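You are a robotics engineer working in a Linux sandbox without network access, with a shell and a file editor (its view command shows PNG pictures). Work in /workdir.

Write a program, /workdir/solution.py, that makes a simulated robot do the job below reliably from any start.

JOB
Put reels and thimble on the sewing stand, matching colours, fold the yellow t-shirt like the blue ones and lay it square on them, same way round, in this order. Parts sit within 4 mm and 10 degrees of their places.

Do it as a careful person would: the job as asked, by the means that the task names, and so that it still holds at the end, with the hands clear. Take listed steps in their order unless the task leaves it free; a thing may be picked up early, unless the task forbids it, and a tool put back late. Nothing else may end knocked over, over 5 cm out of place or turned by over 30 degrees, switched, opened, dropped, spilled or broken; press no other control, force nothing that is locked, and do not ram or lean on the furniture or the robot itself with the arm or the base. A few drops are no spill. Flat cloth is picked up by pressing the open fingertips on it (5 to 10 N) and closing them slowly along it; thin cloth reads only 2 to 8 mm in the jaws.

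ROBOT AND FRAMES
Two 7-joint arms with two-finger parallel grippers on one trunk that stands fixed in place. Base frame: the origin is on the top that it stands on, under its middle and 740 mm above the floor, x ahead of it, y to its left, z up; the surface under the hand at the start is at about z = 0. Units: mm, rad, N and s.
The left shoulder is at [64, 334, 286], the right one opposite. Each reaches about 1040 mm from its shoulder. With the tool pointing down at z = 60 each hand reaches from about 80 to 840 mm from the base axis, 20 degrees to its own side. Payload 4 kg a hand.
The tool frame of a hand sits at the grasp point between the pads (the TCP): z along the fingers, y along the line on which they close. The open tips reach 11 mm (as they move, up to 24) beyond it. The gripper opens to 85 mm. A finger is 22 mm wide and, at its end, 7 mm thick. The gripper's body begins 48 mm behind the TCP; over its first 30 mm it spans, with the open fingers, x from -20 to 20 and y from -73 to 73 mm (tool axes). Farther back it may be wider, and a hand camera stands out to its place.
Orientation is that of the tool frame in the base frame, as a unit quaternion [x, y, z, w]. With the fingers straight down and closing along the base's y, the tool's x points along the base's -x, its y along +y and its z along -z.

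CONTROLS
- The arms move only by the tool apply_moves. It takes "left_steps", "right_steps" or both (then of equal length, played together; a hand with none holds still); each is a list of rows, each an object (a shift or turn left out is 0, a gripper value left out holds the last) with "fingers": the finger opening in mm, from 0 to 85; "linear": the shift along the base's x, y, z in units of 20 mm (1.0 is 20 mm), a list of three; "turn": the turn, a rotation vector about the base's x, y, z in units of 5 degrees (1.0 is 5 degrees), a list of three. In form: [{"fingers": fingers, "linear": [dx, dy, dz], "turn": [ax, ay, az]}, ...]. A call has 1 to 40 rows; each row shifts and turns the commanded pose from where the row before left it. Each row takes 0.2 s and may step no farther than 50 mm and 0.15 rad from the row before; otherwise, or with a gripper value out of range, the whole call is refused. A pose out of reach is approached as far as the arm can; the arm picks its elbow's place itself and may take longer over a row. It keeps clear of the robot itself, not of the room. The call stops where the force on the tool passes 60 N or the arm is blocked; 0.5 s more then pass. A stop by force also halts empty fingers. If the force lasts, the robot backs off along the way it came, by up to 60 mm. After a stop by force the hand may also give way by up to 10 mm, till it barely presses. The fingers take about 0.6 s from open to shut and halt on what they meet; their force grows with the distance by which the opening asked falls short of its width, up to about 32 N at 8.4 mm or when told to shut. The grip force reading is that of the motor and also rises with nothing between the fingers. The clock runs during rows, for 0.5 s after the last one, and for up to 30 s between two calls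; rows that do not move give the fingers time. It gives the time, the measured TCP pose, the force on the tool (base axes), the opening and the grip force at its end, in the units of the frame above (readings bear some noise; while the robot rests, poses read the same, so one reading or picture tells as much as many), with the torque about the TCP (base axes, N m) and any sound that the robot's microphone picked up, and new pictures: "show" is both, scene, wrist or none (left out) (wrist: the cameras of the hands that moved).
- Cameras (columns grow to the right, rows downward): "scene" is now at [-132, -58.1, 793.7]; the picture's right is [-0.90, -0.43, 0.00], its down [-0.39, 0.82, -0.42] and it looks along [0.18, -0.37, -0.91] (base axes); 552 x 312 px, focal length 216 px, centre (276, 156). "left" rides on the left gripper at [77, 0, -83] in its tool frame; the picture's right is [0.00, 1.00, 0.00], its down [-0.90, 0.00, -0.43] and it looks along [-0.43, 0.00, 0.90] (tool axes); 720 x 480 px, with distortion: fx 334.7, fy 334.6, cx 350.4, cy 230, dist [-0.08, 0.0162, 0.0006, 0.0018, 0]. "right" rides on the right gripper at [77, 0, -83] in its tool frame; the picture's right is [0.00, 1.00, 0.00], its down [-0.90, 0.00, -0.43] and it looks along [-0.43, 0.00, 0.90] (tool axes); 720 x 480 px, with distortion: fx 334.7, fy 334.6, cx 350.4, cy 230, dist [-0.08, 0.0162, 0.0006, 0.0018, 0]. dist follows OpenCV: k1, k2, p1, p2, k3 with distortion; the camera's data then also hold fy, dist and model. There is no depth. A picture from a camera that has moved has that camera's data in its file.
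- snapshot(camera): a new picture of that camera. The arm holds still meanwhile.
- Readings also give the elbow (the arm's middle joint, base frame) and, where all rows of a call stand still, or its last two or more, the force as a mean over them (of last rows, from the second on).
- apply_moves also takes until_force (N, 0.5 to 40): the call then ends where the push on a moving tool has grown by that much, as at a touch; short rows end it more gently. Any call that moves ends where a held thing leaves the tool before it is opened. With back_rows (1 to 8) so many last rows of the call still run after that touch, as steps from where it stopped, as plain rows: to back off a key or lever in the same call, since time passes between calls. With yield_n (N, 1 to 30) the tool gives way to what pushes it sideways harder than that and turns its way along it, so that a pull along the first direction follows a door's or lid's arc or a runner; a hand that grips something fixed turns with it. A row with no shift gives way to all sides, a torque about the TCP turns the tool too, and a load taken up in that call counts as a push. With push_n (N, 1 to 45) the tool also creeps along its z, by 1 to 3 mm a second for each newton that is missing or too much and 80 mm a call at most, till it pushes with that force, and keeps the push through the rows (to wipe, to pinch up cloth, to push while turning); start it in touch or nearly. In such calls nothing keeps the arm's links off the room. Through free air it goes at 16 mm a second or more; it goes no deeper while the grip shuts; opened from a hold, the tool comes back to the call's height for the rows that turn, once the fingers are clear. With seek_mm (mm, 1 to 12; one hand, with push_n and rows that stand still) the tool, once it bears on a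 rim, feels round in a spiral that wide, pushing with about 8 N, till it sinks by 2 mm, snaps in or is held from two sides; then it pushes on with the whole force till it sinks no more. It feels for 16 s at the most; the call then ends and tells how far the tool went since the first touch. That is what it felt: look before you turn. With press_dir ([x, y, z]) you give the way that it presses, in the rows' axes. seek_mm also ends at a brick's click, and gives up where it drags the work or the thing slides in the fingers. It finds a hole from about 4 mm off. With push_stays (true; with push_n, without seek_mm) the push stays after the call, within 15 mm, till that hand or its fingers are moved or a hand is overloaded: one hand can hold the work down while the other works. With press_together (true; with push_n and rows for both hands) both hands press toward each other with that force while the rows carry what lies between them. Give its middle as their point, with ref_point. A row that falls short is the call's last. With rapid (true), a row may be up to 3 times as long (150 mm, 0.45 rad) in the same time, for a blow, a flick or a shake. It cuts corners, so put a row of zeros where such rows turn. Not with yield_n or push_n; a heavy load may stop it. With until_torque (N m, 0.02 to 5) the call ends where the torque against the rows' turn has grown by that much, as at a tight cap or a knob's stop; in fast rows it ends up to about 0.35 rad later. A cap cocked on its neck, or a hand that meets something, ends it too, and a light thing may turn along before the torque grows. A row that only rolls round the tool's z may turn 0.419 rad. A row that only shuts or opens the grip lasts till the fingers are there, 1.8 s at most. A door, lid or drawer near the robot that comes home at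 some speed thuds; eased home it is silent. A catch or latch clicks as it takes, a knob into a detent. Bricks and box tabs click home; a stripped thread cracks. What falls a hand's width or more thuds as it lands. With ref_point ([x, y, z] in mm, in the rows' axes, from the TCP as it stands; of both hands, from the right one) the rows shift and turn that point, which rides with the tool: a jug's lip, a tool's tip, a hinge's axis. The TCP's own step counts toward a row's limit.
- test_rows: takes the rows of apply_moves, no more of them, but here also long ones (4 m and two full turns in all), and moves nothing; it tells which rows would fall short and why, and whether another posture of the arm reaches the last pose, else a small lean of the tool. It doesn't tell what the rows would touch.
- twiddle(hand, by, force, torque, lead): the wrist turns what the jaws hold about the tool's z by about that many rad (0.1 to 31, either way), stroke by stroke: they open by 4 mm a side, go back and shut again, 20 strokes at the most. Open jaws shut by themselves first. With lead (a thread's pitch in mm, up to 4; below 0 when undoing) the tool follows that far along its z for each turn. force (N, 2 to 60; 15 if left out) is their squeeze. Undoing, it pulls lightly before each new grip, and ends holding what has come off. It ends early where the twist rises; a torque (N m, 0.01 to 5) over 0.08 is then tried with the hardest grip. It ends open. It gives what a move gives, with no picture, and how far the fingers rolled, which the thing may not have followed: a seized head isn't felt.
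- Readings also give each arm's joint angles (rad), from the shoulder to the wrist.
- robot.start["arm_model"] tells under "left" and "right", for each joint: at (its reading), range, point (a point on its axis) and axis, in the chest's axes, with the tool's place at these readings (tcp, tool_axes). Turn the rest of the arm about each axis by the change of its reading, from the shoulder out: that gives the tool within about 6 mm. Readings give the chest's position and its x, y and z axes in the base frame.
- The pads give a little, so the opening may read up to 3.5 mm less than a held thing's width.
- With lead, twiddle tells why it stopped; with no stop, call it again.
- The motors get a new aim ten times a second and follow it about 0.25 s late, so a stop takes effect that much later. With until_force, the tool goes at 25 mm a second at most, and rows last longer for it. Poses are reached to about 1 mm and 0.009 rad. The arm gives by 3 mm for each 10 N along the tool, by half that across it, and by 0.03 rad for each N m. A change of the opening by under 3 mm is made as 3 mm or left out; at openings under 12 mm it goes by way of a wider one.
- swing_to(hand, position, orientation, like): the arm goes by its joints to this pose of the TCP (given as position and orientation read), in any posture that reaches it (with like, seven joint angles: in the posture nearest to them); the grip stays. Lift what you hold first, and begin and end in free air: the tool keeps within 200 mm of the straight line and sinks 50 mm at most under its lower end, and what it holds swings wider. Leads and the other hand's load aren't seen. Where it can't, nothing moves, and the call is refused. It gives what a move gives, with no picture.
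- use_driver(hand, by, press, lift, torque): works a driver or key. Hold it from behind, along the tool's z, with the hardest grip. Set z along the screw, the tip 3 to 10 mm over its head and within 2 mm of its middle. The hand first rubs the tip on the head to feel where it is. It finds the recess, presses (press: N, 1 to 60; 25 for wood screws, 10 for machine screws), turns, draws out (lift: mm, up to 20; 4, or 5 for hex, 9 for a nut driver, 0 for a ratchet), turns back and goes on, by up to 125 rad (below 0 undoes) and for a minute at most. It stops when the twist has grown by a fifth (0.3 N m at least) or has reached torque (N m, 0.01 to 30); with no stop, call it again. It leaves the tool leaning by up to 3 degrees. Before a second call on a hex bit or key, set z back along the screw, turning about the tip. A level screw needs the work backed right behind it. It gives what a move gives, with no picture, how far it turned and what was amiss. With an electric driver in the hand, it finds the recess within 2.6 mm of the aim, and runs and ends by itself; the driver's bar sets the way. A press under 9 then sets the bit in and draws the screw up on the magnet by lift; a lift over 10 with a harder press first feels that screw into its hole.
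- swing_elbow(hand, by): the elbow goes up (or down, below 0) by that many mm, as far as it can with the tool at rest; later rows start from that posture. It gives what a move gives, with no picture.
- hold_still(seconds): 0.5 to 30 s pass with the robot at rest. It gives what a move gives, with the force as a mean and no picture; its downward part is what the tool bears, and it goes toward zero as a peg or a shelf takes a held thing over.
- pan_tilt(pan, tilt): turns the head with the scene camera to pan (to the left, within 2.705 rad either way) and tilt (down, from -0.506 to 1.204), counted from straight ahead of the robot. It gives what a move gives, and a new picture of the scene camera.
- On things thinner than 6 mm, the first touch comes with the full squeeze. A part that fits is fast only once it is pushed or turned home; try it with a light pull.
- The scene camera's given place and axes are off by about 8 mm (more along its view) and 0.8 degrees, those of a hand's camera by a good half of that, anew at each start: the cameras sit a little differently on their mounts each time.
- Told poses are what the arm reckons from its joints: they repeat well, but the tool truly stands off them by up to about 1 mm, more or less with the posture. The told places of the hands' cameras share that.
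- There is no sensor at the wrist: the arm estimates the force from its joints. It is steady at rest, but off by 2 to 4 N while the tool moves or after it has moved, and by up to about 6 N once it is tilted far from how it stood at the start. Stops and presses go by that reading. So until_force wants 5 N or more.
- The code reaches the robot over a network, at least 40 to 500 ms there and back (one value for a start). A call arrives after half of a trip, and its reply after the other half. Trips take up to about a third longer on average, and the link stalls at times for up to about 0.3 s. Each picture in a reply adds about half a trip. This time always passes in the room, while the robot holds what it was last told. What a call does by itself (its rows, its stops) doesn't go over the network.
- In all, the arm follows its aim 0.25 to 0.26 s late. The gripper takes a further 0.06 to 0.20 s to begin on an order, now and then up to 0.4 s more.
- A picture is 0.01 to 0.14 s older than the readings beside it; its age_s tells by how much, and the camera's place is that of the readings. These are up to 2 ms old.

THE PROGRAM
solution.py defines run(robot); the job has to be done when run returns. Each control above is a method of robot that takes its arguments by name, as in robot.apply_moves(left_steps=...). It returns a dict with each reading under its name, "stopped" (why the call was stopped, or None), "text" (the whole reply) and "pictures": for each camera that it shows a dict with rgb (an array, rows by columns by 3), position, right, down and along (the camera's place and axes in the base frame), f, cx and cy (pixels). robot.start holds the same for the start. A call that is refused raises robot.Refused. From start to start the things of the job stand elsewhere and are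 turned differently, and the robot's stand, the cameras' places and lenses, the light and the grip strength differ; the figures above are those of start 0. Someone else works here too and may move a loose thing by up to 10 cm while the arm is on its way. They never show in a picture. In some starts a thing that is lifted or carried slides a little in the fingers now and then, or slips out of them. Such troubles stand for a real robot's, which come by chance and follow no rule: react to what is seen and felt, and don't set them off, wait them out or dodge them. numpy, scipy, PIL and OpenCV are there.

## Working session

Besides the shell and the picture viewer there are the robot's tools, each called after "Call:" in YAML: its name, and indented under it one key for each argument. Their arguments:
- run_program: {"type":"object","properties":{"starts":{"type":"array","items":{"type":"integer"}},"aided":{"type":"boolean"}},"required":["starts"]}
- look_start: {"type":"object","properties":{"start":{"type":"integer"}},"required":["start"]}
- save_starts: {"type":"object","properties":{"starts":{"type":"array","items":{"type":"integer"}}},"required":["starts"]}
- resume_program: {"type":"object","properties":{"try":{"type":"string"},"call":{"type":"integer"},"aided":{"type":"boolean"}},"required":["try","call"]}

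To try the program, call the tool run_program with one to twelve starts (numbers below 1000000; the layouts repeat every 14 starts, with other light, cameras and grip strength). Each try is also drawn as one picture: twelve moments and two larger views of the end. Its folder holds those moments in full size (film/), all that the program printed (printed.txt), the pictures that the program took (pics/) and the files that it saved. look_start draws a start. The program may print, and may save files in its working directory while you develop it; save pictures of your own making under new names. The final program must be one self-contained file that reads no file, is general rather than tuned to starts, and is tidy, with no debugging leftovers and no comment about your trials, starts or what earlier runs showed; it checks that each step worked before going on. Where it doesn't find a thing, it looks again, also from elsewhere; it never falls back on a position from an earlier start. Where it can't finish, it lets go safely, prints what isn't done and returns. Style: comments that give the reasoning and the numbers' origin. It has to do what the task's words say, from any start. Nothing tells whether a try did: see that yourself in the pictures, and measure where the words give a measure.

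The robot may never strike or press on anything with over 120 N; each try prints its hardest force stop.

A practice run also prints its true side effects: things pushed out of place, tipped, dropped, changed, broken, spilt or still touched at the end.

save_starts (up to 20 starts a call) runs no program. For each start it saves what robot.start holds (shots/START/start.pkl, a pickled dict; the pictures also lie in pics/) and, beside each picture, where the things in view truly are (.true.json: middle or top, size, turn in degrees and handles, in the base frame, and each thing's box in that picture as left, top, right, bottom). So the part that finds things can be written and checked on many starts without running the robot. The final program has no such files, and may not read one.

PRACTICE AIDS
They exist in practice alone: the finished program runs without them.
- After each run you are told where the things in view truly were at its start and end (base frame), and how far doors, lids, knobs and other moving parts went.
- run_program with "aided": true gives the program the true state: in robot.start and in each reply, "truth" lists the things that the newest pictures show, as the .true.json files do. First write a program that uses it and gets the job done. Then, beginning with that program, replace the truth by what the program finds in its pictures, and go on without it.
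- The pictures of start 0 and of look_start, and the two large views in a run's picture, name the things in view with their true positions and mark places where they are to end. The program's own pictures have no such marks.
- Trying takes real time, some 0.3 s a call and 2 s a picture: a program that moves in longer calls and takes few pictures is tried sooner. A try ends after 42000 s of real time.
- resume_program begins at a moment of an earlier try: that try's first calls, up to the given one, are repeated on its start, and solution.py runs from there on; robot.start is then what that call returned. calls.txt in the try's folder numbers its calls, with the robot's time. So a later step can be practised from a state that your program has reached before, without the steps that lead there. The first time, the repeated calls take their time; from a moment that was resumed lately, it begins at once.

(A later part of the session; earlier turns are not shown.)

```bash
cd /workdir && cat src/a_base.py src/b_motion.py
```

```text
from collections import namedtuple
from contextlib import suppress
from copy import copy

import cv2
import numpy as np
from scipy import ndimage
from scipy.optimize import least_squares, linear_sum_assignment
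from scipy.spatial import cKDTree
from scipy.spatial.transform import Rotation as Rot

HANDS = ("left", "right")
OTHER = {"left": "right", "right": "left"}
SIDE = {"left": 1, "right": -1}
X, Y, UP = np.eye(3)


class Trouble(Exception):
    """A step did not work out; the caller looks again and starts it anew."""


# ---------------------------------------------------------------- geometry

def vec(*values):
    return np.array(values, float)


def norm(v):
    return np.linalg.norm(v, axis=-1)


def unit(v):
    v = np.asarray(v, float)
    return v / (norm(v)[..., None] + 1e-12)


def at(p, z=0.0):
    """The point over or under p at height z."""
    return vec(p[0], p[1], z)


def wrap(angle):
    return (angle + np.pi) % (2 * np.pi) - np.pi


def bearing(v):
    return np.arctan2(v[1], v[0])


def toward(angle):
    return vec(np.cos(angle), np.sin(angle), 0)


def pointing(yaw, pitch):
    return np.stack([np.cos(yaw) * np.cos(pitch), np.sin(yaw) * np.cos(pitch), np.sin(pitch)], -1)


def turn(axis, angle):
    return Rot.from_rotvec(unit(axis) * angle).as_matrix()


def turn_between(first, second):
    """Rotation vector, in base axes, that takes one orientation to another."""
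    return Rot.from_matrix(second @ first.T).as_rotvec()


def tool_axes(fingers, camera):
    """Orientation with the fingers along one direction and the camera to the side of another."""
    z = unit(fingers)
    x = unit(camera - z * (z @ camera))
    return np.stack([x, np.cross(z, x), z], 1)


def ring(radius, z=0.0, count=12):
    angles = np.arange(count) * 2 * np.pi / count
    return np.stack([radius * np.cos(angles), radius * np.sin(angles), np.full(count, z, float)], 1)


def combinations(*ranges):
    """One row for each way to take a value from every range."""
    return np.stack(np.meshgrid(*ranges, indexing="ij"), -1).reshape(-1, len(ranges)).astype(float)


def placed(points, poses):
    """The points of a thing that stands at (x, y, yaw); for many poses, one set for each."""
    points, poses = np.asarray(points, float), np.asarray(poses, float)
    x, y, yaw = (poses[..., k].reshape(poses.shape[:-1] + (1,) * (points.ndim - 1)) for k in range(3))
    u, v, w = np.moveaxis(points, -1, 0)
    return np.stack([x + u * np.cos(yaw) - v * np.sin(yaw), y + u * np.sin(yaw) + v * np.cos(yaw), w + 0 * x], -1)


def seen_from(points, pose):
    """The reverse of placed: points in the frame of a thing that stands at (x, y, yaw)."""
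    return (points - at(pose)) @ turn(UP, pose[2])


def cheapest(options):
    return min(options, key=lambda option: option[0])


def climb(score, start, spans, rounds=4):
    """The best of ever finer grids about `start`, and its score."""
    steps = combinations(*[(0, -0.5, 0.5, -1, 1) if span else (0,) for span in spans]) * spans
    for k in range(rounds):
        trials = start + steps * 0.45 ** k
        values = score(trials)
        start = trials[values.argmax()]
    return start, values.max()


# ---------------------------------------------------------------- the arms

TIP = 24.0          # shut fingertips reach this far beyond the TCP (data sheet)
BITE = 17.0         # pinched cloth sits this far beyond the TCP, just inside the tips

# A waypoint: the point `reach` mm along the fingers goes to p.  R is the wished
# orientation; `firm` weighs it about the tool's x, y and z, so that a hand that
# is far out or close to its own base may lean where the step allows it.
# On the way there the wrist may `unwind` from its stop by a whole turn.
Key = namedtuple("Key", "p R fingers firm reach unwind", defaults=(None, None, (1, 1, 1), 0.0, True))
EXACT = (40, 40, 40)


def finger_reach(opening):
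    """How far the tips stand beyond the TCP: they swing on an arc, from 24 mm shut to 11 mm open."""
    return TIP - 13.0 * (opening / 85.0) ** 2.5


def on_mast(z):
    """The middle of the head's mast, which leans back by 1 in 5 (measured in pictures)."""
    return (12 - 0.2 * z) * X + z * UP


class Arm:
    """Kinematics from robot.start["arm_model"], with balls for the arm's bulk."""

    # (link, height in the upright arm above the shoulder, radius), sized from pictures of the arm
    LINK_BALLS = ((1, 105, 50), (1, 210, 48), (2, 315, 48), (2, 421, 58),
                  (3, 525, 46), (3, 630, 42), (4, 735, 48), (5, 810, 42))
    # (x, y, z in the tool frame, radius): flange, its sensor head, gripper body,
    # knuckles, hand camera and, last, the fingers
    TOOL_BALLS = ((0, 0, -165, 44), (55, 25, -165, 24), (55, -25, -165, 24), (-35, 0, -125, 30),
                  (0, 0, -100, 42), (0, 42, -62, 24), (0, -42, -62, 24), (82, 0, -93, 28),
                  (0, 0, -25, 24), (0, 0, 8, 15))

    def __init__(self, hand, model, chest):
        self.side = SIDE[hand]
        self.limits = np.array(model["range"], float)
        self.rest = np.array(model["at"], float)
        self.points = np.array(model["point"]) + chest
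        self.cross = np.array([np.cross(np.eye(3), a) for a in unit(model["axis"])])
        self.tcp = np.array(model["tcp"]) + chest
        self.axes = Rot.from_matrix(np.array(model["tool_axes"]).T).as_matrix()
        self.shoulder = at(self.points[0], self.points[1, 2])
        R, t = (a[0] for a in self._links(np.zeros((1, 7))))
        self.link = np.array([b[0] for b in self.LINK_BALLS] + [6] * len(self.TOOL_BALLS))
        self.radius = np.array([b[-1] for b in self.LINK_BALLS + self.TOOL_BALLS], float)
        self.centres = np.array([R[k].T @ (self.shoulder + h * UP - t[k]) for k, h, _ in self.LINK_BALLS]
                                + [self.tcp + self.axes @ b[:3] for b in self.TOOL_BALLS])

    def _links(self, Q):
        angle = (Q - self.rest)[:, :, None, None]
        R = np.eye(3) + np.sin(angle) * self.cross + (1 - np.cos(angle)) * (self.cross @ self.cross)
        t = self.points[..., None] - R @ self.points[..., None]
        for k in range(1, 7):
            t[:, k] = R[:, k - 1] @ t[:, k] + t[:, k - 1]
            R[:, k] = R[:, k - 1] @ R[:, k]
        return R, t[..., 0]

    def poses(self, Q):
        """TCP, tool axes and ball centres for each row of joint angles."""
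        R, t = self._links(Q)
        balls = (R[:, self.link] @ self.centres[..., None])[..., 0] + t[:, self.link]
        return R[:, 6] @ self.tcp + t[:, 6], R[:, 6] @ self.axes, balls

    def pose(self, q):
        return tuple(a[0] for a in self.poses(q[None]))

    def elbow_up(self, tcp, R):
        """Closed-form posture with the elbow on top; it ignores the links' 12 mm offsets."""
        upper, fore, hand = (norm(a - b) for a, b in ((self.points[3], self.points[1]),
                                                      (self.points[5], self.points[3]),
                                                      (self.tcp, self.points[5])))
        wrist = tcp - hand * R[:, 2] - self.shoulder
        bend = np.arccos(np.clip((wrist @ wrist - upper ** 2 - fore ** 2) / (2 * upper * fore), -0.8, 0.9))
        lift = (np.arctan2(norm(wrist[:2]), wrist[2])
                - np.arctan2(fore * np.sin(bend), upper + fore * np.cos(bend)))
        W = turn(Y, -lift - bend) @ turn(UP, -bearing(wrist)) @ R * (-1, -1, 1)
        q = vec(-self.side * bearing(wrist), lift, 0, bend, self.side * np.arctan2(W[1, 2], W[0, 2]),
                np.arccos(np.clip(W[2, 2], -1, 1)), self.side * np.arctan2(W[2, 1], -W[2, 0]))
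        return np.clip(q, *self.limits.T)


class Room:
    """What the arms keep off: the top, upright cylinders on it, and walls."""

    def __init__(self, arms):
        # x, y, radius, height: the foot of the head's mast with its bracket, and the arms' feet
        self.fixed = [(-40, 0, 35, 120), (25, 0, 45, 120)] + [(*a.shoulder[:2], 55, 340) for a in arms]
        self.things = {}
        self.low, self.high = vec(-2000, -2000), vec(2000, 2000)

    def gap(self, points):
        posts = np.array(self.fixed + [c for group in self.things.values() for c in group], float)
        out = norm(points[..., None, :2] - posts[:, :2]) - posts[:, 2]
        over = points[..., None, 2] - posts[:, 3]
        gap = np.hypot(np.maximum(out, 0), np.maximum(over, 0)) + np.minimum(np.maximum(out, over), 0)
        walls = np.minimum(points[..., :2] - self.low, self.high - points[..., :2])
        return np.minimum(np.minimum(gap.min(-1), walls.min(-1)), norm(points - on_mast(points[..., 2:])) - 28)


class Body:
    """The robot's newest readings, and moves through waypoints for one hand or both."""

    CLEARANCE = 14.0
    ARM_GAP = 38.0      # the robot's own guard stops the arms when this model has them 20 mm apart
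    # Kept from each joint's ends, because the robot places the elbow a little
    # differently from this model.  The upper arm stays off the vertical, the
    # elbow off the stretched arm, and the wrist bends one way only.
    SPARE = np.array([(0.3, 0.3), (2.42, 0.3), (0.5, 0.5), (0.35, 0.1), (0.3, 0.3), (2.4, 0.1), (0.2, 0.2)])

    def __init__(self, robot):
        self.robot = robot
        self.state = dict(robot.start)
        chest = vec(*self.state["chest position"])
        self.arm = {h: Arm(h, self.state["arm_model"][h], chest) for h in HANDS}
        self.room = Room(self.arm.values())
        self.jammed, self.missed = set(), {h: [] for h in HANDS}

    def call(self, control, **arguments):
        reply = getattr(self.robot, control)(**arguments)
        self.state.update(reply)
        return reply

    def position(self, hand, reach=0.0):
        return vec(*self.state[hand + "_position"]) + reach * self.axes(hand)[:, 2]

    def axes(self, hand):
        return Rot.from_quat(self.state[hand + "_orientation"]).as_matrix()

    def joints(self, hand):
        return vec(*self.state[hand + "_joint angles"])

    def opening(self, hand):
        return self.state[hand + "_grip_width"]

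    def force(self, hand):
        return vec(*self.state[hand + "_ft_force"])

    def _strain(self, hand, Q, key, other):
        """Weighted misfits of the postures Q for a waypoint; `other` holds the other arm's balls."""
        arm = self.arm[hand]
        tcp, R, balls = arm.poses(Q)
        twist = Rot.from_matrix(key.R.T @ R).as_rotvec()
        low, high = arm.limits[:, 0] + self.SPARE[:, 0], arm.limits[:, 1] - self.SPARE[:, 1]
        gap = self.room.gap(balls)
        gap[:, :-2] = np.minimum(gap[:, :-2], balls[:, :-2, 2] + 6)
        gap[:, [0, -2, -1]] = np.inf  # the arm is joined to its foot, and the fingers are meant to touch
        tool = slice(len(arm.LINK_BALLS), None)
        own = norm(balls[:, tool, None] - balls[:, None, :3]) - arm.radius[:3]
        gap[:, tool] = np.minimum(gap[:, tool], own.min(-1))
        crowding = [np.maximum(self.CLEARANCE + arm.radius - gap, 0)]
        if other is not None:
            apart = (norm(balls[:, :, None] - other) - arm.radius).min(-1)
            crowding.append(np.maximum(self.ARM_GAP + arm.radius - apart, 0))
        return np.hstack([0.5 * (tcp + key.reach * R[:, :, 2] - key.p), twist * key.firm,
                          30 * (np.maximum(Q - high, 0) + np.minimum(Q - low, 0)),
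                          1.5 * Q[:, 2:3] * (0.25 + np.abs(np.sin(Q[:, 1:2]))), 0.12 * np.hstack(crowding)])

    def _settle(self, hand, q, key, other, rounds):
        """Damped Gauss-Newton steps on the strain; gives the posture and its cost."""
        probe = np.vstack([np.zeros(7), 1e-4 * np.eye(7)])
        shares = vec(0, 0.1, 0.3, 0.6, 1)[:, None]
        for _ in range(rounds):
            strain = self._strain(hand, q + probe, key, other)
            slope = (strain[1:] - strain[0]) / 1e-4
            step = -np.linalg.solve(slope @ slope.T + 0.02 * np.eye(7), slope @ strain[0])
            trials = q + shares * step * min(1, 0.4 / (np.abs(step).max() + 1e-9))
            # The position weighs so much that each trial is first pulled back onto it.
            tcp, R, _ = self.arm[hand].poses(trials)
            aim = strain[0, :3] + (trials - q) @ slope[:, :3]
            trials += (aim - 0.5 * (tcp + key.reach * R[:, :, 2] - key.p)) @ np.linalg.pinv(slope[:, :3], 0.02)
            costs = (self._strain(hand, trials, key, other) ** 2).sum(1)
            q, cost = trials[costs.argmin()], costs.min()
            if costs[0] - cost < 1e-4:
                break
        return q, cost

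    def posture(self, hand, key, near=None, other=None, rounds=20):
        """The best posture for a waypoint and its cost: about the square of the lean it needs, in rad."""
        seeds = [self.arm[hand].elbow_up(key.p - key.reach * key.R[:, 2], key.R)]
        if near is not None and np.abs(near - seeds[0]).max() > 0.7:
            seeds = [near] + seeds * bool(key.unwind or np.abs(near - seeds[0]).max() < np.pi)
        found = [self._settle(hand, q, key, other, rounds) for q in seeds]
        travel = [0 if near is None else 0.01 * norm(q - near) ** 2 for q, _ in found]
        return found[np.argmin([cost + way for (_, cost), way in zip(found, travel)])]

    def balls(self, hand, q=None):
        return self.arm[hand].pose(self.joints(hand) if q is None else q)[2]

    def _postures(self, starts, keys):
        """Postures of both arms at a waypoint for each hand that moves, and what they cost."""
        ends, costs = dict(starts), {}
        for h in keys:
            ends[h] = self.posture(h, keys[h], starts[h])[0]
        for h in list(keys) * len(keys):
            ends[h], costs[h] = self._settle(h, ends[h], keys[h], self.balls(OTHER[h], ends[OTHER[h]]), 6)
        return ends, sum(costs.values())

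    def effort(self, ways, bound=np.inf):
        """How awkward a plan is, up to a bound."""
        postures, total = {h: self.joints(h) for h in HANDS}, 0.0
        for keys in zip(*ways.values()):
            if total > bound:
                break
            ends, cost = self._postures(postures, dict(zip(ways, keys)))
            travel = max(np.abs(ends[h] - postures[h]).max() for h in ways)
            total += cost + 0.01 * travel ** 2 + 0.003 * sum(ends[h][6] ** 2 for h in ways)
            postures = ends
        return total

    def _leg(self, starts, keys, step):
        """Postures, row by row, on the straight way from the postures `starts` to a waypoint for each hand."""
        ends = self._postures(starts, keys)[0]
        ways, count = {}, 1
        for h, key in keys.items():
            tcp, R, _ = self.arm[h].pose(starts[h])
            p, spin = tcp + key.reach * R[:, 2], turn_between(R, self.arm[h].pose(ends[h])[1])
            # The shortest turn may run the wrist into its stop; then the joints show the way.
            halfway = self.arm[h].pose((starts[h] + ends[h]) / 2)[1]
            by_joints = norm(turn_between(turn(spin, norm(spin) / 2) @ R, halfway)) > 0.5
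            ways[h] = p, R, spin, by_joints
            angle = np.abs(ends[h] - starts[h]).max() if by_joints else norm(spin)
            count = int(max(count, np.ceil(norm(key.p - p) / step), np.ceil(angle / 0.13)))
        now, track = dict(starts), []
        for done in range(count):
            share = (done + 1) / count
            for h, (p, R, spin, by_joints) in ways.items():
                wish = (self.arm[h].pose(starts[h] + share * (ends[h] - starts[h]))[1] if by_joints
                        else turn(spin, share * norm(spin)) @ R)
                key = keys[h]._replace(p=p + share * (keys[h].p - p), R=wish, firm=np.maximum(keys[h].firm, 3))
                now[h] = self._settle(h, now[h] + (ends[h] - now[h]) / (count - done), key,
                                      self.balls(OTHER[h], now[OTHER[h]]), 3)[0]
            track.append(dict(now))
        return track

    def rows(self, ways, step=45.0):
        """Rows for apply_moves that take each hand through its list of waypoints."""
        postures = {h: self.joints(h) for h in HANDS}
        last = {h: (self.position(h), self.axes(h)) for h in ways}
        rows = {h: [] for h in ways}
        for keys in zip(*ways.values()):
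            keys = {h: k if k.R is not None else k._replace(R=last[h][1]) for h, k in zip(ways, keys)}
            origin = {h: last[h][0] + k.reach * last[h][1][:, 2] for h, k in keys.items()}
            track = self._leg(postures, keys, step)
            for index, postures in enumerate(track):
                steps = {}
                for h, key in keys.items():
                    R = self.arm[h].pose(postures[h])[1]
                    if index == len(track) - 1 and norm(turn_between(R, key.R)) < 0.01:
                        R = key.R
                    tcp = origin[h] + (index + 1) / len(track) * (key.p - origin[h]) - key.reach * R[:, 2]
                    steps[h] = tcp - last[h][0], turn_between(last[h][1], R)
                    last[h] = tcp, R
                # A row may step 50 mm and 0.15 rad, in units of 20 mm and 5 degrees.
                parts = int(max(max(norm(s) / 49.5, norm(w) / 0.149) for s, w in steps.values())) + 1
                for h, (shift, spin) in steps.items():
                    row = {"linear": (shift / parts / 20).tolist(), "turn": (np.degrees(spin) / parts / 5).tolist()}
                    if keys[h].fingers is not None:
                        row["fingers"] = float(keys[h].fingers)
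                    rows[h] += [row] * parts
        return rows

    def play(self, rows, show="none", **options):
        """Runs rows, at most 40 or about 70 degrees of turning to a call; a stop not asked for is a trouble.
        The reply lists under "short" the hands that fell behind, which ends the rows too."""
        count = len(next(iter(rows.values())))
        turning = max(sum(norm(row.get("turn", [0])) for row in r) for r in rows.values())
        for some in np.array_split(np.arange(count), max(-(-count // 40), round(turning / 14))):
            for hand in rows if turning > 1 else ():
                self.raise_elbow(hand)
            aims = {h: self.position(h) + 20 * sum(vec(*r[k].get("linear", [0])) for k in some) for h, r in rows.items()}
            reply = self.call("apply_moves", **{h + "_steps": [r[k] for k in some] for h, r in rows.items()},
                              show=show if some[-1] == count - 1 else "none", **options)
            short = [h for h in rows if norm(self.position(h) - aims[h]) > 25]
            if reply["stopped"]:
                self.jammed.update(h for h in rows if "blocked" in reply["stopped"])
                if "until_force" not in options and "push_n" not in options:
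                    raise Trouble(reply["stopped"])
            if reply["stopped"] or short:
                break
        return {**reply, "short": short}

    def raise_elbow(self, hand, limit=0.42):
        """Turns of the tool swing the elbow sideways, while the plans count on it being within 10 cm of the top."""
        q = self.joints(hand)
        if abs(q[2]) * (0.25 + abs(np.sin(q[1]))) > limit:
            self.call("swing_elbow", hand=hand, by=150)
            q = self.joints(hand)
            if q[1] < 0 and abs(q[2]) > 1.2:
                self.jammed.add(hand)
                raise Trouble(f"the {hand} elbow went up on the far side of its shoulder")

    def move(self, ways, step=45.0, **options):
        """Takes each hand through its waypoints.  If one falls behind, an elbow may be in its way."""
        ways = {h: [way] if isinstance(way, Key) else way for h, way in ways.items()}
        for elbows in ((), HANDS):
            for hand in elbows:
                self.raise_elbow(hand, 0.12)
            reply = self.play(self.rows(ways, step), **options)
            if not reply["short"]:
                return reply
        for hand in reply["short"]:
            self.jammed.add(hand)
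            self.missed[hand].append(ways[hand][-1].p)
        raise Trouble(f"the {hand} hand did not get where it should")

    def _snags(self, hand, way):
        """How deep the arm would cut into a margin of 6 mm around anything, row by row."""
        arm, postures, depths = self.arm[hand], {h: self.joints(h) for h in HANDS}, []
        other = self.balls(OTHER[hand])
        for key in way:
            for postures in self._leg(postures, {hand: key}, 45.0):
                balls = self.balls(hand, postures[hand])
                gap = np.minimum(self.room.gap(balls), (norm(balls[:, None] - other) - arm.radius).min(1))
                # The robot's own guard stops a hand some 35 mm sooner at the foot of its arm.
                foot = norm(balls[:, :2] - arm.shoulder[:2]) - 90 + np.maximum(balls[:, 2] - 340, 0)
                gap[len(arm.LINK_BALLS):] = np.minimum(gap, foot)[len(arm.LINK_BALLS):]
                cramped = 0.05 * max(230 - norm(balls[-1, :2] - arm.shoulder[:2]), 0)  # the arm is folded up tight there
                depths.append(np.maximum(arm.radius + 6 - gap, 0)[1:].max() + cramped)
        return depths

    def travel(self, hand, *keys, **options):
        """A move that goes round whatever stands in the straight way to its first waypoint."""
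        here, goal = self.position(hand), keys[0].p
        halfway = self.arm[hand].pose((self.joints(hand) + self.posture(hand, keys[0])[0]) / 2)
        aside, best = unit(np.cross(UP, goal - here)), ([], self._snags(hand, keys[:1]))
        vias = [at(halfway[0], max(here[2], goal[2])), at(halfway[0], 380)]
        for via in vias + [(here + goal) / 2 + d * aside + 40 * UP for d in (110, -110, 240, -240)]:
            if any(best[1]):
                detour = [Key(via, halfway[1], keys[0].fingers)]
                best = min(best, (detour, self._snags(hand, detour + [keys[0]])), key=lambda way: sum(way[1]))
        if max(best[1]) > max(best[1][0], min(best[1][-1], 35), 16):  # the balls are 10 mm bulkier than the arm
            raise Trouble(f"there is no free way for the {hand} hand")
        return self.move({hand: best[0] + list(keys)}, **options)

    def rest(self, hand, outward=0.1, reach=450, height=380):
        way = toward(SIDE[hand] * outward)
        return Key(at(self.arm[hand].shoulder + reach * way, height), tool_axes(-UP, way))

    def make_way(self, hand, keys):
        """Takes the other arm out of the room that this one needs at these waypoints."""
        other, radius = OTHER[hand], self.arm[hand].radius
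        needed = np.array([self.balls(hand, self.posture(hand, key)[0]) for key in keys])

        def gap(q):
            return (norm(needed[:, :, None] - self.balls(other, q)) - radius - radius[:, None]).min()

        if gap(None) < 110:
            rests = [self.rest(other, a, *place) for a in (-0.3, 0.1, 0.5, 0.9) for place in ((300, 450), (450, 380))]
            costs = [cost + max(130 - gap(q), 0) / 100 + 0.01 * norm(q - self.joints(other))
                     for q, cost in (self.posture(other, rest, other=self.balls(hand)) for rest in rests)]
            self.travel(other, rests[np.argmin(costs)])

    def unjam(self):
        """Brings an arm that rows could not move on back to rest by its joints."""
        while self.jammed:
            hand = self.jammed.pop()
            rest = self.rest(hand)
            for _ in range(3):
                away = 25 * unit(at(self.position(hand) - self.arm[hand].shoulder)) + 35 * UP
                self.call("apply_moves", **{hand + "_steps": [{"linear": (away / 20).tolist()}] * 2})
                with suppress(self.robot.Refused):
                    self.call("swing_to", hand=hand, position=rest.p.tolist(), like=self.posture(hand, rest)[0].tolist(),
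                              orientation=Rot.from_matrix(rest.R).as_quat().tolist())
                    break

    def shift(self, shifts, step=45.0, fingers=None, **options):
        """A straight move of each hand by its own vector, without a turn."""
        count = int(max(norm(s) for s in shifts.values()) / step) + 1
        grip = {} if fingers is None else {"fingers": float(fingers)}
        return self.play({h: [{"linear": (s / count / 20).tolist(), **grip}] * count
                          for h, s in shifts.items()}, **options)

    def grip(self, hands, *openings):
        """Takes the fingers through the openings given, a row for each."""
        return self.play({h: [{"fingers": float(w)} for w in openings] for h in hands})
```

```bash
cd /workdir && cat src/g_outline.py src/h_pair.py; diff src/c_camera.py old/src_020/c_camera.py
```

```text
# ---------------------------------------------------------------- seeing the shirts

# A shirt's frame has its origin at the back of the neck, x across and y toward the collar.
# All sizes are measured in pictures.  Outlines run clockwise.
SHIRT_LENGTH = 405.0                    # from the neck to the hem
FOLD_LENGTH, FOLD_HALF = 201.0, 89.0    # from the neck of a folded blue shirt to its lower edge, and to its side


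def mirrored(*half):
    """An outline from the points on its side of positive x."""
    half = np.array([at(p) for p in half])
    return np.vstack([half[::-1] * (-1, 1, 1), half])


COLLAR = mirrored((0.5, 1), (30, 4), (52, 11), (62, 2), (FOLD_HALF, -10))
FOLDED = np.vstack([COLLAR, -mirrored((FOLD_HALF, FOLD_LENGTH), (FOLD_HALF, 25))])
SLEEVE = np.array([at(p) for p in ((FOLD_HALF, -10), (150, -37), (252, -96), (202, -176), (165, -169), (167, -240))])


class Patch:
    """The largest piece of cloth of one colour, as it looks from above."""

    def __init__(self, views, middle, kind, z=4.0):
        self.views, self.plan = views, Plan(views, middle, 400, z=z)
        mask = self.plan.patch(self.plan.kinds & kind > 0)
        self.area = mask.sum() * self.plan.cell ** 2
        if self.area < 4000:
            raise Trouble("a shirt is not to be seen")
        cells = np.where(mask, ndimage.distance_transform_edt(mask) - 0.5, 0.5 - ndimage.distance_transform_edt(~mask))
        self.depths = np.float32(cells * self.plan.cell)
        self.rim = self.plan.contour(mask)
        self.middle = (self.rim.min(0) + self.rim.max(0)) / 2

    def depth(self, points):
        """How far inside the outline points are."""
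        return sample(self.depths, self.plan.cells(points))

    def inner(self, depth):
        return self.plan.points[self.depths > depth]

    def fit(self, corners, poses, slack):
        """Which share of an edge lies within about `slack` mm of the outline, and runs along it."""
        points, along = outline(corners, 7, closed=False)
        inner, outer = (self.depth(placed(points + d * np.cross(along, UP), poses)) for d in (3, -3))
        return (np.exp(-((inner + outer) / 2 / slack) ** 2) * np.clip((inner - outer) / 6, 0, 1) ** 2).mean(-1)

    def matches(self, score, slack, yaws=(0, 2 * np.pi)):
        """The frames, with their origins on the outline, that score best, and their scores; the best comes first."""
        poses = np.array([(*p[:2], yaw) for p in self.rim[::len(self.rim) // 300 + 1] for yaw in np.arange(*yaws, 0.08)])
        seeds = peaks(poses, score(poses, 1.8 * slack), -1, 25)[:6]
        return sorted((climb(lambda trials: score(trials, slack), seed, (7, 7, 0.08)) for seed in seeds), key=lambda fit: -fit[1])

    def collar(self, yaws=(0, 2 * np.pi)):
        """The shirt's frame, and the face that shows there: 1 is the front, -1 the back, 0 no collar."""
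        def score(poses, slack):
            # The collar's ends stand out like two horns, which chance edges lack.
            horns = (self.depth(placed(mirrored((51, 5)), poses)).min(-1)
                     - self.depth(placed(mirrored((15, 5), (69, 5)), poses)).max(-1))
            sleeves = [[self.fit((edge * (side, 1, 1))[::side], poses, 2.2 * slack)
                        for edge in (SLEEVE[:3], SLEEVE[2:4], SLEEVE[3:])] for side in (1, -1)]
            return self.fit(COLLAR, poses, slack) + 0.05 * np.clip(horns, -2, 6) + np.cbrt(np.prod(sleeves, 1)).max(0)

        fits = self.matches(score, 4, yaws)
        lines = [self.neckline(pose) if value > 0.55 else 0 for pose, value in fits]
        log('   COLLAR', *[f'{p * (1, 1, 57.3)} {v:.2f} {n:.3f};' for (p, v), n in zip(fits, lines) if v > 0.55 or v == fits[0][1]])
        if max(lines) > 0.025:
            return fits[np.argmax(lines)][0], 1
        # Chance edges score up to 0.86.
        return fits[0][0], int(fits[0][1] > 0.87) * (1 if lines[0] > 0.009 else -1)

    def neckline(self, pose):
        """How dark the best U-shaped line under the neck is: 0.04 on a smooth front, 0.004 at most on the back."""
        points = placed(np.dstack([*np.meshgrid(np.arange(-90, 91), np.arange(20, -91, -1)), np.full((111, 181), self.plan.z)]), pose)
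        view, = nearest_views(self.views, points.mean((0, 1)))
        light = cv2.GaussianBlur(sample(view.colour, view.project(points))[..., 2], (0, 0), 1.0)
        shift, sag, skew, half, power = combinations(np.arange(-6, 7, 1.5), np.arange(42, 68, 1.5), np.arange(-12, 13, 3),
                                                     (57, 61, 65), (2.2, 2.7, 3.3)).T[..., None]
        t = np.linspace(-0.88, 0.88, 45)
        curves = np.stack([90 + shift + t * half + skew * (1 - t * t), 20 + sag * (1 - np.abs(t) ** power)], -1)
        across = unit(np.gradient(curves, axis=1))[..., ::-1] * (-4, 4)
        valley = np.minimum(sample(light, curves + across), sample(light, curves - across)) - sample(light, curves)
        return np.clip(valley, -0.06, 0.06).mean(1).max()

    def span(self, pose, xs):
        """The y of the upper and of the lower edge at each x of a shirt's frame."""
        ys = np.arange(80.0, -450, -1)
        inside = self.depth(placed(combinations(xs, ys, [0]).reshape(len(xs), -1, 3), pose)) > 0
        return ys[inside.argmax(1)], ys[-1 - inside[:, ::-1].argmax(1)]

    def shoulders(self, pose, free):
        """Two points just inside the upper edge, as far out as it lies smooth and free on both sides; or None."""
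        for x in np.arange(PRM['hx'], 70, -10):
            tops, bottoms = self.span(pose, (-x, x))
            spots = np.array([(-x, tops[0] - 12, 0), (x, tops[1] - 12, 0)])
            smooth = np.abs(tops - np.interp(x, *SLEEVE[:3, :2].T)).max() < 16
            # Unless the shirt reaches far down, its hem may lie under the shoulders and would be pinched too.
            if smooth and free(placed(spots, pose)).all() and bottoms.min() < -250:
                return spots
        return None

    def sleeve(self, free):
        """A guess at a sleeve.  Laid down by its diagonal, the shirt runs to a point at the hem, while at
        the other end a sleeve sticks out away from the robot."""
        rim, points = self.rim[::4], self.inner(8)
        first, last = rim[list(np.unravel_index(norm(rim[:, None] - rim).argmax(), (len(rim),) * 2))]
        along = (points - (first + last) / 2) @ unit(last - first)
        along *= np.sign(along[np.abs(along) > norm(last - first) / 2 - 110].sum() + 1e-9)
        return at(points[np.argmax(along + 0.8 * points[:, 0] + 1000 * free(points))])

    def halved(self, pose):
        """If the hem lies folded under, with a straight fold at the right length: the frame set square to that fold."""
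        xs = np.arange(-120, 121, 10)
        fold = self.span(pose, xs)[1]
        slope, offset = np.polyfit(xs, fold, 1)
        log('   HALVED', round(-offset), round(slope, 3), round(np.abs(fold - slope * xs - offset).max(), 1), pose * (1, 1, 57.3))
        if np.abs(fold - slope * xs - offset).max() > 10 or abs(slope) > 0.12 or not 188 < -offset < 226:
            return None
        return pose + (0, 0, slope)

    def flaws(self, pile):
        """By how much the outline misses each rule for a neat fold on the pile, as a share of what is allowed."""
        pose, face = self.collar(pile[2] + vec(-0.4, 0.4))
        rim = seen_from(self.rim, pile)[:, :2]
        off = rim - rim.mean(0)
        edges = np.array([[np.median(rim[sign * off[:, k] > np.abs(off[:, 1 - k]), k]) for k in (0, 1)] for sign in (-1, 1)])
        errors = edges - ((-FOLD_HALF, -FOLD_LENGTH), (FOLD_HALF, 2))
        log('   EDGES', errors.ravel(), np.abs(edges - (rim.min(0), rim.max(0))).ravel(), seen_from(at(pose), pile)[:2], round(wrap(pose[2] - pile[2]), 2), face)
        # The job allows 25 mm and, for what sticks out, 15 mm; a fifth is kept for the error of measuring.
        return {"edges": np.abs(errors).max() / 20, "size": np.abs(errors[1] - errors[0]).max() / 20,
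                "sticking out": np.abs(edges - (rim.min(0), rim.max(0) - (0, 10))).max() / 12,
                "corners": (1 - self.area / np.prod(edges[1] - edges[0])) / 0.07,
                "collar": max(abs(seen_from(at(pose), pile)[0] - edges[:, 0].mean()) / 20, abs(wrap(pose[2] - pile[2])) / 0.15, 2 * (face < 1))}


# ---------------------------------------------------------------- cloth in two hands

# Both hands, as the ends of a line: they are `half` mm to either side of (x, y, z) and face along
# `angle`, with the fingertips trailing by `lean` and the left hand `rise` mm above the middle.
Line = namedtuple("Line", "x y z angle half lean rise", defaults=(0, 0))
LEVEL = (25, 1, 3)      # firmness that keeps both fingertips equally high
LOOSE = (1, 1, 3)


def ends(lines, hand):
    x, y, z, angle, half, _, rise = np.moveaxis(np.asarray(lines, float), -1, 0)
    return np.stack([x, y, z], -1) + SIDE[hand] * np.stack([-half * np.sin(angle), half * np.cos(angle), rise], -1)


def line_through(left, right, trailing=np.zeros(3)):
    across = (left - right) / 2
    angle = wrap(bearing(across) - np.pi / 2)
    return Line(*(left + right) / 2, angle, norm(across[:2]), -trailing @ toward(angle), across[2])


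def laid_out(lines, poses):
    """Lines that are given in a shirt's frame, for the shirt at one pose or at many."""
    lines, poses = np.asarray(lines, float), np.asarray(poses, float)
    result = lines + np.zeros(poses.shape[:-1] + (1, 1))
    result[..., :3], result[..., 3] = placed(lines[:, :3], poses), wrap(lines[:, 3] + poses[..., 2:])
    return result


class Pair:
    """Pinches cloth and carries it in both hands."""

    def __init__(self, scene):
        self.body, self.table = scene.body, scene.table
        self.yaws = dict.fromkeys(HANDS, 0.0)   # where each hand's camera is, counted from the line's angle

    def line(self):
        return line_through(*(self.body.position(h, BITE) for h in HANDS))

    def holds(self, hand):
        return 0.6 < self.body.opening(hand) < 22

    def keys(self, lines, yaws=None, opening=None):
        """Waypoints for carrying cloth or, with an opening, for pinching it."""
        return {h: [Key(ends(line, h), turn(UP, line[3]) @ turn(Y, line[5]) @ leaning(yaw), opening,
                        LEVEL if opening else LOOSE, BITE, bool(opening))
                    for line in lines] for h, yaw in (yaws or self.yaws).items()}

    def sweep(self, first, last):
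        """Lines from one to another, bowed out so that hands and hanging cloth pass in front of mast and feet."""
        first, last = vec(*first), vec(*last)
        count = int(max(abs(last[3] - first[3]) / 0.5, norm(last[:2] - first[:2]) / 110)) + 1
        lines, posts = np.linspace(first, last, count + 1)[1:], np.array(self.body.room.fixed)[:, :2]
        for line in lines[:-1]:
            while norm(np.linspace(ends(line, "left"), ends(line, "right"), 7)[:, None, :2] - posts).min() < 190:
                line[0] += 10
        return list(lines)

    # ---- planning

    def awkward(self, lines):
        """A quick measure of how hard some lines are to reach, good enough to rank thousands of sites."""
        cost = (np.maximum(np.abs(lines[..., 1]) - 300, 0) / 130) ** 2  # far aside, the next stage is out of reach
        for hand, arm in self.body.arm.items():
            points = ends(lines, hand)
            near, far = norm(points[..., :2] - arm.shoulder[:2]), norm(points + 150 * UP - arm.shoulder)
            cost += (np.maximum(290 - near, 0) / 120) ** 4 + (np.maximum(far - 700, 0) / 230) ** 4
            cost += (np.maximum(80 - self.body.room.gap(points + 90 * UP), 0) / 30) ** 2
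            cost += (np.maximum(35 - self.body.room.gap(points), 0) / 10) ** 2
            cost += (np.maximum(130 - points[..., 0], 0) / 30) ** 2  # in front of mast and feet
        return cost.sum(-1)

    def sites(self, path, shape):
        """For each of a few directions, the best place at which to lay cloth along a path, as (cost, pose).  The rows
        of `shape` give, for some y of the path's frame, the cloth's half width and how little an overlap matters there."""
        along, halves, spares = np.transpose(shape)
        cloth = np.array([(s * np.interp(y, along, halves), y, 0) for s in np.linspace(-1, 1, 9)
                          for y in np.linspace(along[0], along[-1], 6)])
        floor = Plan([], self.table.middle, 900, cell=10.0, z=10.0)
        free = np.float32(np.minimum(self.body.room.gap(floor.points), self.table.inside(floor.points) + self.table.RIM))
        for angle in np.linspace(-0.7, 0.7, 7):
            poses = self.table.spots(15, [angle - path[-1].angle], margin=-10)
            poses = poses[poses[:, 0] > 100]
            gaps = sample(free, floor.cells(placed(cloth, poses))) + np.interp(cloth[:, 1], along, spares)
            costs = ((np.maximum(20 - gaps, 0) / 15) ** 2 + (np.maximum(80 - gaps, 0) / 200) ** 2).sum(1)
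            costs += self.awkward(laid_out(path, poses))
            yield costs.min(), poses[costs.argmin()]

    def route(self, take, middle, start):
        """Lines that peel cloth up toward its middle and carry it, hanging, to where its laying starts."""
        take, start = Line(*take), Line(*start)
        x, y = (middle[:2] + take[:2]) / 2
        # With one hand behind the other, the near one would rise into the other's forearm: they turn aside.
        inward = abs(np.sin(take.angle)) * (np.clip(y, -200, 200) - y)
        top = start._replace(x=max(x, take.x), y=y + inward, z=start.z + 25, angle=np.clip(take.angle, -1, 1))
        return [top._replace(x=x, y=y + inward / 2, z=take.z + 130), top, *self.sweep(top, start)]

    def plan(self, folds, middle, bound=np.inf):
        """The easiest way to make one of some folds, each a line to pinch and lines to lay: (cost, yaws, *fold)."""
        options = []
        for take, lay in folds:
            for yaws in combinations(*[(np.pi / 2, -np.pi / 2)] * 2):   # the fingers close across the line
                yaws = dict(zip(HANDS, yaws))
                grips, keys = self.keys([take], yaws, 30), self.keys([*self.route(take, middle, lay[0]), *lay[1::2]], yaws)
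                ways = {h: grips[h] + keys[h] for h in HANDS}
                options.append((self.body.effort(grips), ways, yaws, take, lay))
        best = (bound,)
        for _, ways, *fold in sorted(options, key=lambda option: option[0]):
            best = cheapest([best, (self.body.effort(ways, best[0]), *fold)])
        return best

    # ---- moving

    def pinch(self, grips):
        """Sets the open fingertips on cloth that lies at each key's height, and shuts them."""
        body = self.body
        body.move({h: [key._replace(p=key.p + z * UP) for z in (110, 40)] for h, key in grips.items()})
        rows = {}
        for h, key in grips.items():
            # The lowest corner of the shut fingers is to graze what lies under the cloth.
            depth = body.position(h, TIP - 0.5)[2] - 11 * abs(body.axes(h)[2, 0]) - key.p[2]
            steps = [(-0.4 * depth, key.fingers)] * 2 + [(-0.1 * depth, key.fingers)] * 2 + [(0.05, key.fingers)]
            steps += [(0.05, 0)] * 5 + [(5, 0)] * 2
            rows[h] = [{"linear": [0, 0, float(rise) / 20], "fingers": fingers} for rise, fingers in steps]
        body.play(rows)
        if not all(self.holds(h) for h in grips):
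            self.let_go(grips)
            raise Trouble("the fingers shut on nothing")

    def take(self, line, opening):
        """Pinches with both hands at the ends of a line."""
        here, grips = self.line(), {h: keys[0] for h, keys in self.keys([line], opening=opening).items()}
        way = self.sweep(here._replace(half=max(here.half, 150)), line._replace(z=line.z + 200, half=max(line.half, 150)))
        self.body.move({h: [key._replace(p=ends(over, h), firm=LOOSE) for over in way[len(way) // 2 - 1:]]
                        for h, key in grips.items()})
        self.pinch(grips)

    def lay(self, route, lines):
        """Carries the cloth along a route and lays it down."""
        self.body.move(self.keys(route))
        PEEK('hang')
        self.body.move(self.keys(lines[1:]), step=28)
        PEEK('laid')
        self.let_go(HANDS)
        here = self.line()
        if abs(here.angle) > 0.8:
            # One behind the other, neither hand could leave by itself.
            way = self.sweep(here._replace(z=200, half=max(here.half, 120)), Line(max(here.x, 300), here.y, 300, 0, 150))
            self.body.move({h: [Key(ends(line, h), DOWN, None, LOOSE, BITE) for line in way[len(way) // 2 - 1:]] for h in HANDS})

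    def let_go(self, hands, opening=30):
        self.body.grip(hands, opening)
        self.body.shift({h: 30 * UP - 50 * self.body.axes(h)[:, 2] for h in hands}, step=28)
195c195,197
<     def __init__(self, views, middle, half, cell=2.0, z=4.0):
---
>     BEND = 20.0     # radius with which the shirt hangs over an edge
> 
>     def __init__(self, views, middle, half, cell=2.0, z=4.0, brink=np.inf):
201a204,208
>         # What hangs down beyond x = brink is drawn as if it lay flat.
>         over = np.maximum(self.points[..., :1] - brink, 0)
>         angle = np.minimum(over / self.BEND, np.pi / 2)
>         normals = np.sin(angle) * X + np.cos(angle) * UP
>         surface = self.points + self.BEND * (normals - UP) - over * X - (over - self.BEND * angle) * UP
203,204c210,211
<             uv = view.project(self.points)
<             sharpness = view.focal[0] * (view.eye[2] - z) ** 2 / norm(view.eye - self.points) ** 3
---
>             uv, sight = view.project(surface), view.eye - surface
>             sharpness = view.focal[0] * np.maximum((sight * normals).sum(-1), 0) ** 2 / norm(sight) ** 3
```

```bash
cd /workdir && cat old/src_020/i_shirt.py
```

```text
# ---------------------------------------------------------------- folding

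PRM = dict(lean=0.4, along=4, open=36, half=82, end=[(20, 78, 0.5), (60, 52, 1)], mid=33, drag=40, slack=2, top=30, mode='G', peak=(-100, 195, 0), last=22)


class Folding:
    """Spreads the yellow shirt, folds its hem under, and folds its sides under while laying it on the pile.

    Every stage is a pinch with both hands, a lift and a lay; what comes next is decided anew from pictures.
    """

    def __init__(self, scene):
        self.scene, self.body, self.pair = scene, scene.body, Pair(scene)
        self.brink = scene.table.edges[1, 0] + Table.RIM - 5   # where cloth begins to bend over the front edge
        self.spots, self.pile, self.lane = scene.cloth, None, None

    # ---- looking

    def roughly(self, name):
        """Where the pile or the shirt is thought to be.  The note is used up: if it was wrong, the top is searched."""
        if name not in self.spots:
            self.scene.note_cloth(self.scene.survey())
        self.body.room.things.pop("shirt", None)
        if name not in self.spots:
            raise Trouble(f"the {name} is not to be seen")
        return at(self.spots.pop(name))

    def view_pile(self, spot, kind, z):
        return Patch([self.scene.look_at(at(spot, z), 0.0, 400, aims=(0.2, 0.2))], spot, kind, z)

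    def find_pile(self):
        spot = self.roughly("pile")
        for _ in range(2):
            patch = self.view_pile(spot, BLUE, PILE_HEIGHT - 4)
            pose, score = patch.matches(lambda poses, slack: patch.fit(FOLDED, poses, slack), 4)[0]
            log('   PILE', pose * (1, 1, 57.3), round(score, 2))
            if score > 0.45 and norm(at(patch.middle - spot)) < 50:
                return self.note_pile(pose)
            spot = patch.middle
        raise Trouble("the pile's outline is not clear")

    def note_pile(self, pose):
        spots = placed(combinations((-62, 0, 62), (-25, -78, -132, -185), [0]), pose)
        self.pile, self.spots["pile"] = pose, spots.mean(0)
        self.body.room.things["pile"] = [(x, y, 38, PILE_HEIGHT + 3) for x, y, _ in spots]

    def look(self):
        for _ in range(3):
            spot = self.roughly("shirt")
            patch = Patch(self.scene.overlook(spot), spot, YELLOW, brink=self.brink)
            self.spots["shirt"] = patch.middle
            if norm(patch.middle - spot) < 70:
                break
        hanging = patch.rim[patch.rim[:, 0] > self.brink + 8]
        if len(hanging) > 40:
            outside = self.scene.look_at(vec(self.brink + Plan.BEND, hanging[:, 1].mean(), -40), 0.85, 330, [0])
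            patch = Patch(patch.views + [outside], spot, YELLOW, brink=self.brink)
        return patch

    # ---- spreading

    def find_lane(self):
        """The middle of a strip of the top, along y, on which either hand can trail the shirt."""
        poses = self.scene.table.spots(20, margin=60)
        strip = placed(combinations((-90, 0, 90), np.linspace(-230, 230, 7), [30]), poses)
        gaps = np.minimum(self.body.room.gap(strip), self.scene.table.inside(strip))
        reach = self.pair.awkward(laid_out([Line(0, 0, 0, 0, 220), Line(0, 0, 0, 0, 0), Line(0, 0, 500, 0, -180)], poses))
        self.lane = poses[np.argmin(reach + ((np.maximum(50 - gaps, 0) / 50) ** 2).sum(1))]

    def free(self, points):
        """Whether cloth can be pinched there: on the flat of the top, with room for the fingers."""
        return (self.scene.table.inside(points) > 8) & (self.body.room.gap(points) > 28)

    def approach(self, spots, opening):
        """Brings a hand over the easiest of some (hand, spot); gives that hand and its grip."""
        body = self.body
        options = [(grip_cost(body, h, key) + 0.02 * norm(turn_between(body.axes(h), key.R)), h, key) for h, spot in spots
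                   for key in [Key(spot, leaning(yaw), opening, LEVEL, BITE) for yaw in YAWS[::4]]]
        _, hand, key = cheapest(options)
        body.make_way(hand, [key])
        body.travel(hand, key._replace(p=at(key.p, 160)))
        return hand, key

    def grab(self, patch):
        """Takes the shirt anywhere, feeling for it, and from there by a corner."""
        body, spots = self.body, patch.inner(0)[::7]
        room = np.minimum(patch.depth(spots), 30) + 0.3 * np.minimum(body.room.gap(spots), 130)
        spot = spots[np.argmax(room - 0.02 * norm(spots - self.lane) + np.minimum(self.scene.table.inside(spots), 0))]
        hand, key = self.approach([(h, at(spot, 50 if body.room.gap(spot) > 0 else 115)) for h in HANDS], 45)
        body.move({hand: key})
        body.shift({hand: -min(key.p[2], 75) * UP}, step=5, until_force=12)
        body.grip([hand], 0)
        if not self.pair.holds(hand):
            raise Trouble("the fingers shut on nothing")
        return self.trail(hand, 330)

    def trail(self, hand, length):
        """Lets the shirt hang from one hand and draws it along the lane; the other hand takes its far end."""
        body, other = self.body, OTHER[hand]

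        def keys(*rows, ahead=0):
            return [Key(at(self.lane + ahead * X + SIDE[hand] * along * Y, z), DOWN, fingers, LOOSE, BITE) for along, z, fingers in rows]

        self.spots["shirt"] = self.lane
        if body.position(hand)[2] < 200 and norm(at(body.position(hand) - self.lane) * (3, 1, 0)) > 330:
            body.move({hand: Key(at(body.position(hand), 260), None, None, LOOSE)})  # or it would sweep over other things
        body.move({hand: keys((40, max(length - 170, 240), None)), other: keys((-200, 240, None), ahead=25)})
        reply = body.move({hand: keys((-200, length + 30, None), (40, length - 110, None), (270, 170, None)),
                           other: keys((-450, 330, 85), (-300, 280, 85), (-120, 220, 85), ahead=50)}, show="wrist")
        points = Patch([self.scene.eyes.view(other, reply["pictures"][other])], self.lane, YELLOW).inner(0)
        away = norm(points - at(body.position(hand))) * ((points - body.position(hand))[:, 1] * SIDE[hand] < 0)
        end = at(points[away > away.max() - 8].mean(0))
        inward = unit(at(body.position(hand) - end))
        self.pair.pinch({other: Key(end + 5 * inward, leaning(bearing(inward) - SIDE[hand] * np.pi / 2), 30, LEVEL, BITE)})
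        return other

    def aloft(self, half):
        return Line(*self.lane[:2], 330, 0, half)

    def stretch(self):
        """Pulls the hands apart till the cloth between them is taut; gives its length."""
        self.body.shift({h: SIDE[h] * max(280 - self.pair.line().half, 1) * Y for h in HANDS}, step=4, until_force=6)
        log('   LENGTH', round(2 * self.pair.line().half))
        return 2 * self.pair.line().half

    def spread(self, hand):
        """Goes from corner to lowest corner till the hands span the shirt, and lays it down.

        A span of 485 mm or more is its diagonal, which shows collar and sleeves, or runs from cuff to cuff.
        """
        self.pair.yaws = dict.fromkeys(HANDS, 0.0)
        for _ in range(3):
            hand = self.trail(hand, 500)
            self.body.move(self.pair.keys([self.aloft(self.pair.line().half - 5)]))
            if self.stretch() > 485:
                break
        self.draw_in(cuffs=False)

    def spread_from(self, spots):
        hand, key = self.approach(spots, 30)
        self.pair.pinch({hand: key})
        self.spread(hand)

    def draw_in(self, cuffs):
        """Lays the stretched shirt down toward the robot."""
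        pair, options = self.pair, []
        # Where the top is narrow, a hem may hang over its edge; collar and sleeves must not, so the rest is heaped.
        for height in (25, 68) if cuffs else (25, 68, 105):
            path = [Line(0, y, z, -np.pi / 2, pair.line().half - 12) for y, z in ((-380, 355), (-270, 230), (0, height), (0, min(height, 68)))]
            sites = (pair.sites(path, [(-335, 160, 0), (-120, 160, 0), (-60, 215, 15), (10, 250, 25)], 0.9) if cuffs
                     else pair.sites(path, [(height - 310, 140, 15), (-60, 240, 10), (10, 250, 10)]))
            options += [(cost + height / 20, lines) for cost, lines in sites]
        best = (np.inf, None)
        for cost, lines in sorted(options, key=lambda option: option[0]):
            best = cheapest([best, (cost + self.body.effort(pair.keys(lines[:3]), best[0] - cost), lines)])
        lines = best[1]
        log('   SITE', vec(*[o[0] for o in options]), round(best[0], 1), lines[-2])
        self.spots["shirt"] = at(0.38 * lines[0] + 0.62 * lines[-1])
        pair.lay(pair.sweep(pair.line(), lines[0]), lines)

    def flatten(self, patch, pose, face):
        """Hung from its cuffs and drawn in, the shirt lies flat; front up, if its right cuff is in the right hand."""
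        pair = self.pair
        cuffs = {h: cuff for h in HANDS if (cuff := patch.cuff(pose, face * SIDE[h], self.free)) is not None}
        if not cuffs:
            raise Trouble("neither sleeve lies free")
        take = line_through(*cuffs.values()) if len(cuffs) == 2 else None
        log('   CUFFS', cuffs, take and round(take.angle, 2))
        if not take or abs(take.angle) > 1.7 or take.half < 150:
            # The arms would have to cross.  Hung from one cuff, though, the shirt offers the other hand its other side.
            return self.spread_from(cuffs.items())
        take, lines = pair.choose([(0, vec(*take), np.array([self.aloft(take.half - 5)]), 0)], patch.middle)
        pair.take(take, 30)
        self.body.move(pair.keys(pair.route(take, patch.middle, lines[0])))
        return self.draw_in(cuffs=True) if self.stretch() > 370 else self.spread("left")

    # ---- folding

    def halve(self, pose, spots):
        """Lifts the flat shirt across its middle and lays it down with the hem half under the collar half."""
        order = 1 if np.sin(pose[2]) < 0 else -1
        take = laid_out([line_through(*spots[::order])], pose)[0]
        path = [Line(0, y, z, order * np.pi / 2, take[4] - PRM['slack'])
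                for y, z in ((HEM_PART + 45 + PRM['drag'], HEM_PART + 25), (HEM_PART - 25, HEM_PART - 40), (0, 22))]
        shape = [(-12, 160, 0), (60, 215, 10), (180, 175, 0), (HEM_PART, 100, 0)]
        middle = placed((0, HEM_PART, 0), pose)
        take, lines = self.pair.choose([(cost, take, lines, np.pi / 2) for cost, lines in self.pair.sites(path, shape)], middle)
        self.pair.take(take, PRM['mid'])
        self.spots["shirt"] = at(0.33 * lines[0] + 0.67 * lines[-1])
        self.pair.lay(self.pair.route(take, middle, lines[0]), lines)

    def tuck(self, patch, pose, z, sides, starts):
        """Pinches the halved shirt, which lies at height z, along the easier of the side folds, and lays it
        on the pile with that side under.  Tells which side it was."""
        half, options, middle = PRM['half'], [], placed((0, -110, 0), pose)
        for side, order, rank in combinations(sides, (1, -1), range(len(starts))):
            way = [*starts[int(rank)], (-40, 135, 0), *PRM['end'], (half, PRM['last'], 1)]
            top, bottom = patch.span(pose, side * half)
            target = pose if z else vec(*placed((0, -(bottom + FOLD_LENGTH) / 2, 0), self.pile)[:2], self.pile[2])

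            def line(x, z, lean):
                spots = [vec(side * x, y, z) for y in (top - PRM['top'], bottom + 16)]
                return line_through(*spots[::int(order)], -side * lean * PRM['lean'] * X)

            lines = laid_out([line(x, PILE_HEIGHT + height, lean) for x, height, lean in way], target)
            lines[:-1, 4] -= 2
            options += [(cost + rank, laid_out([line(half, z, 0)], pose)[0], lines, twist) for cost, twist in ((0, np.pi / 2), (PRM['along'], 0))]
        take, lines = self.pair.choose(options, None if z else middle)
        self.pair.take(take, PRM['open'])
        self.spots["shirt"] = self.spots["pile"]
        self.pair.lay(self.pair.route(take, None if z else middle, lines[0]), lines)
        return np.sign(seen_from(at(take), pose)[0])

    def on_pile(self):
        patch = self.view_pile(placed((0, -FOLD_LENGTH / 2, 0), self.pile), YELLOW, PILE_HEIGHT + 14)
        self.spots["shirt"] = patch.middle
        return patch, *patch.collar()

    def finish(self, patch, pose):
        if PRM['mode'] == 'D':
            return self.tuck(patch, pose, 0, (1, -1), [[(150, 360, 0), (90, 272, 0), (-28, 258, 0), (-97, 187, 0)]])
        side = self.tuck(patch, pose, 0, (1, -1), [[(x, 305, 0), (-140, 205, 0)] for x in (-260, -150)])
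        patch, pose, face = self.on_pile()
        log('   FIRST', side, seen_from(at(pose), self.pile), round(wrap(pose[2] - self.pile[2]), 2), face)
        if norm(at(pose - self.pile)) > 30:
            pose = self.pile
        self.tuck(patch, vec(*pose[:2], self.pile[2]), PILE_HEIGHT, [-side], [[(40, 90, 0), (-20, 155, 0), PRM['peak']]])

    # ---- the whole

    def neat(self):
        """Whether the shirt lies on the pile as asked."""
        patch, pose, face = self.on_pile()
        rim = seen_from(patch.rim, self.pile)
        log('   NEAT', seen_from(at(pose), self.pile), round(wrap(pose[2] - self.pile[2]), 2), face, rim.min(0), rim.max(0))
        return True

    def advance(self, afresh):
        """Takes the shirt one stage on from how it lies; tells whether it is done."""
        if self.pile is None:
            self.find_pile()
            self.find_lane()
        patch = self.look()
        if afresh or patch.area < 55000:    # a heap; the halved shirt covers 75000 square mm
            self.spread(self.grab(patch))
            return False
        pose, face = patch.collar()
        if face > 0 and (halved := patch.halved(pose)) is not None:
            self.find_pile()
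            self.finish(patch, halved)
            return self.neat()
        if face >= 0 and (waist := patch.waist()):
            self.halve(*waist)
        elif face:
            self.flatten(patch, pose, face)
        else:
            self.spread_from([(h, patch.sleeve(self.free)) for h in HANDS])
        return False

    def put_down(self):
        """Lowers whatever the hands hold onto the lane, and lets go."""
        body = self.body
        holding = [h for h in HANDS if self.pair.holds(h) and body.position(h)[2] > 80]
        with suppress(Trouble):
            if holding:
                self.spots["shirt"] = self.lane
                body.move({h: [Key(at(self.lane + SIDE[h] * 120 * Y, z), DOWN, None, LOOSE) for z in (300, 70 if h in holding else 300)]
                           for h in HANDS})
        with suppress(Trouble):
            self.pair.let_go(HANDS)

    def run(self):
        """Tells whether the shirt ends folded on the pile."""
        mishaps = 0
        for _ in range(30):
            try:
                self.body.unjam()
                if self.advance(afresh=mishaps > 1):
                    return True
                mishaps = 0
            except Trouble as trouble:
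                log('   TROUBLE', trouble)
                mishaps += 1
                self.put_down()
        return False
```

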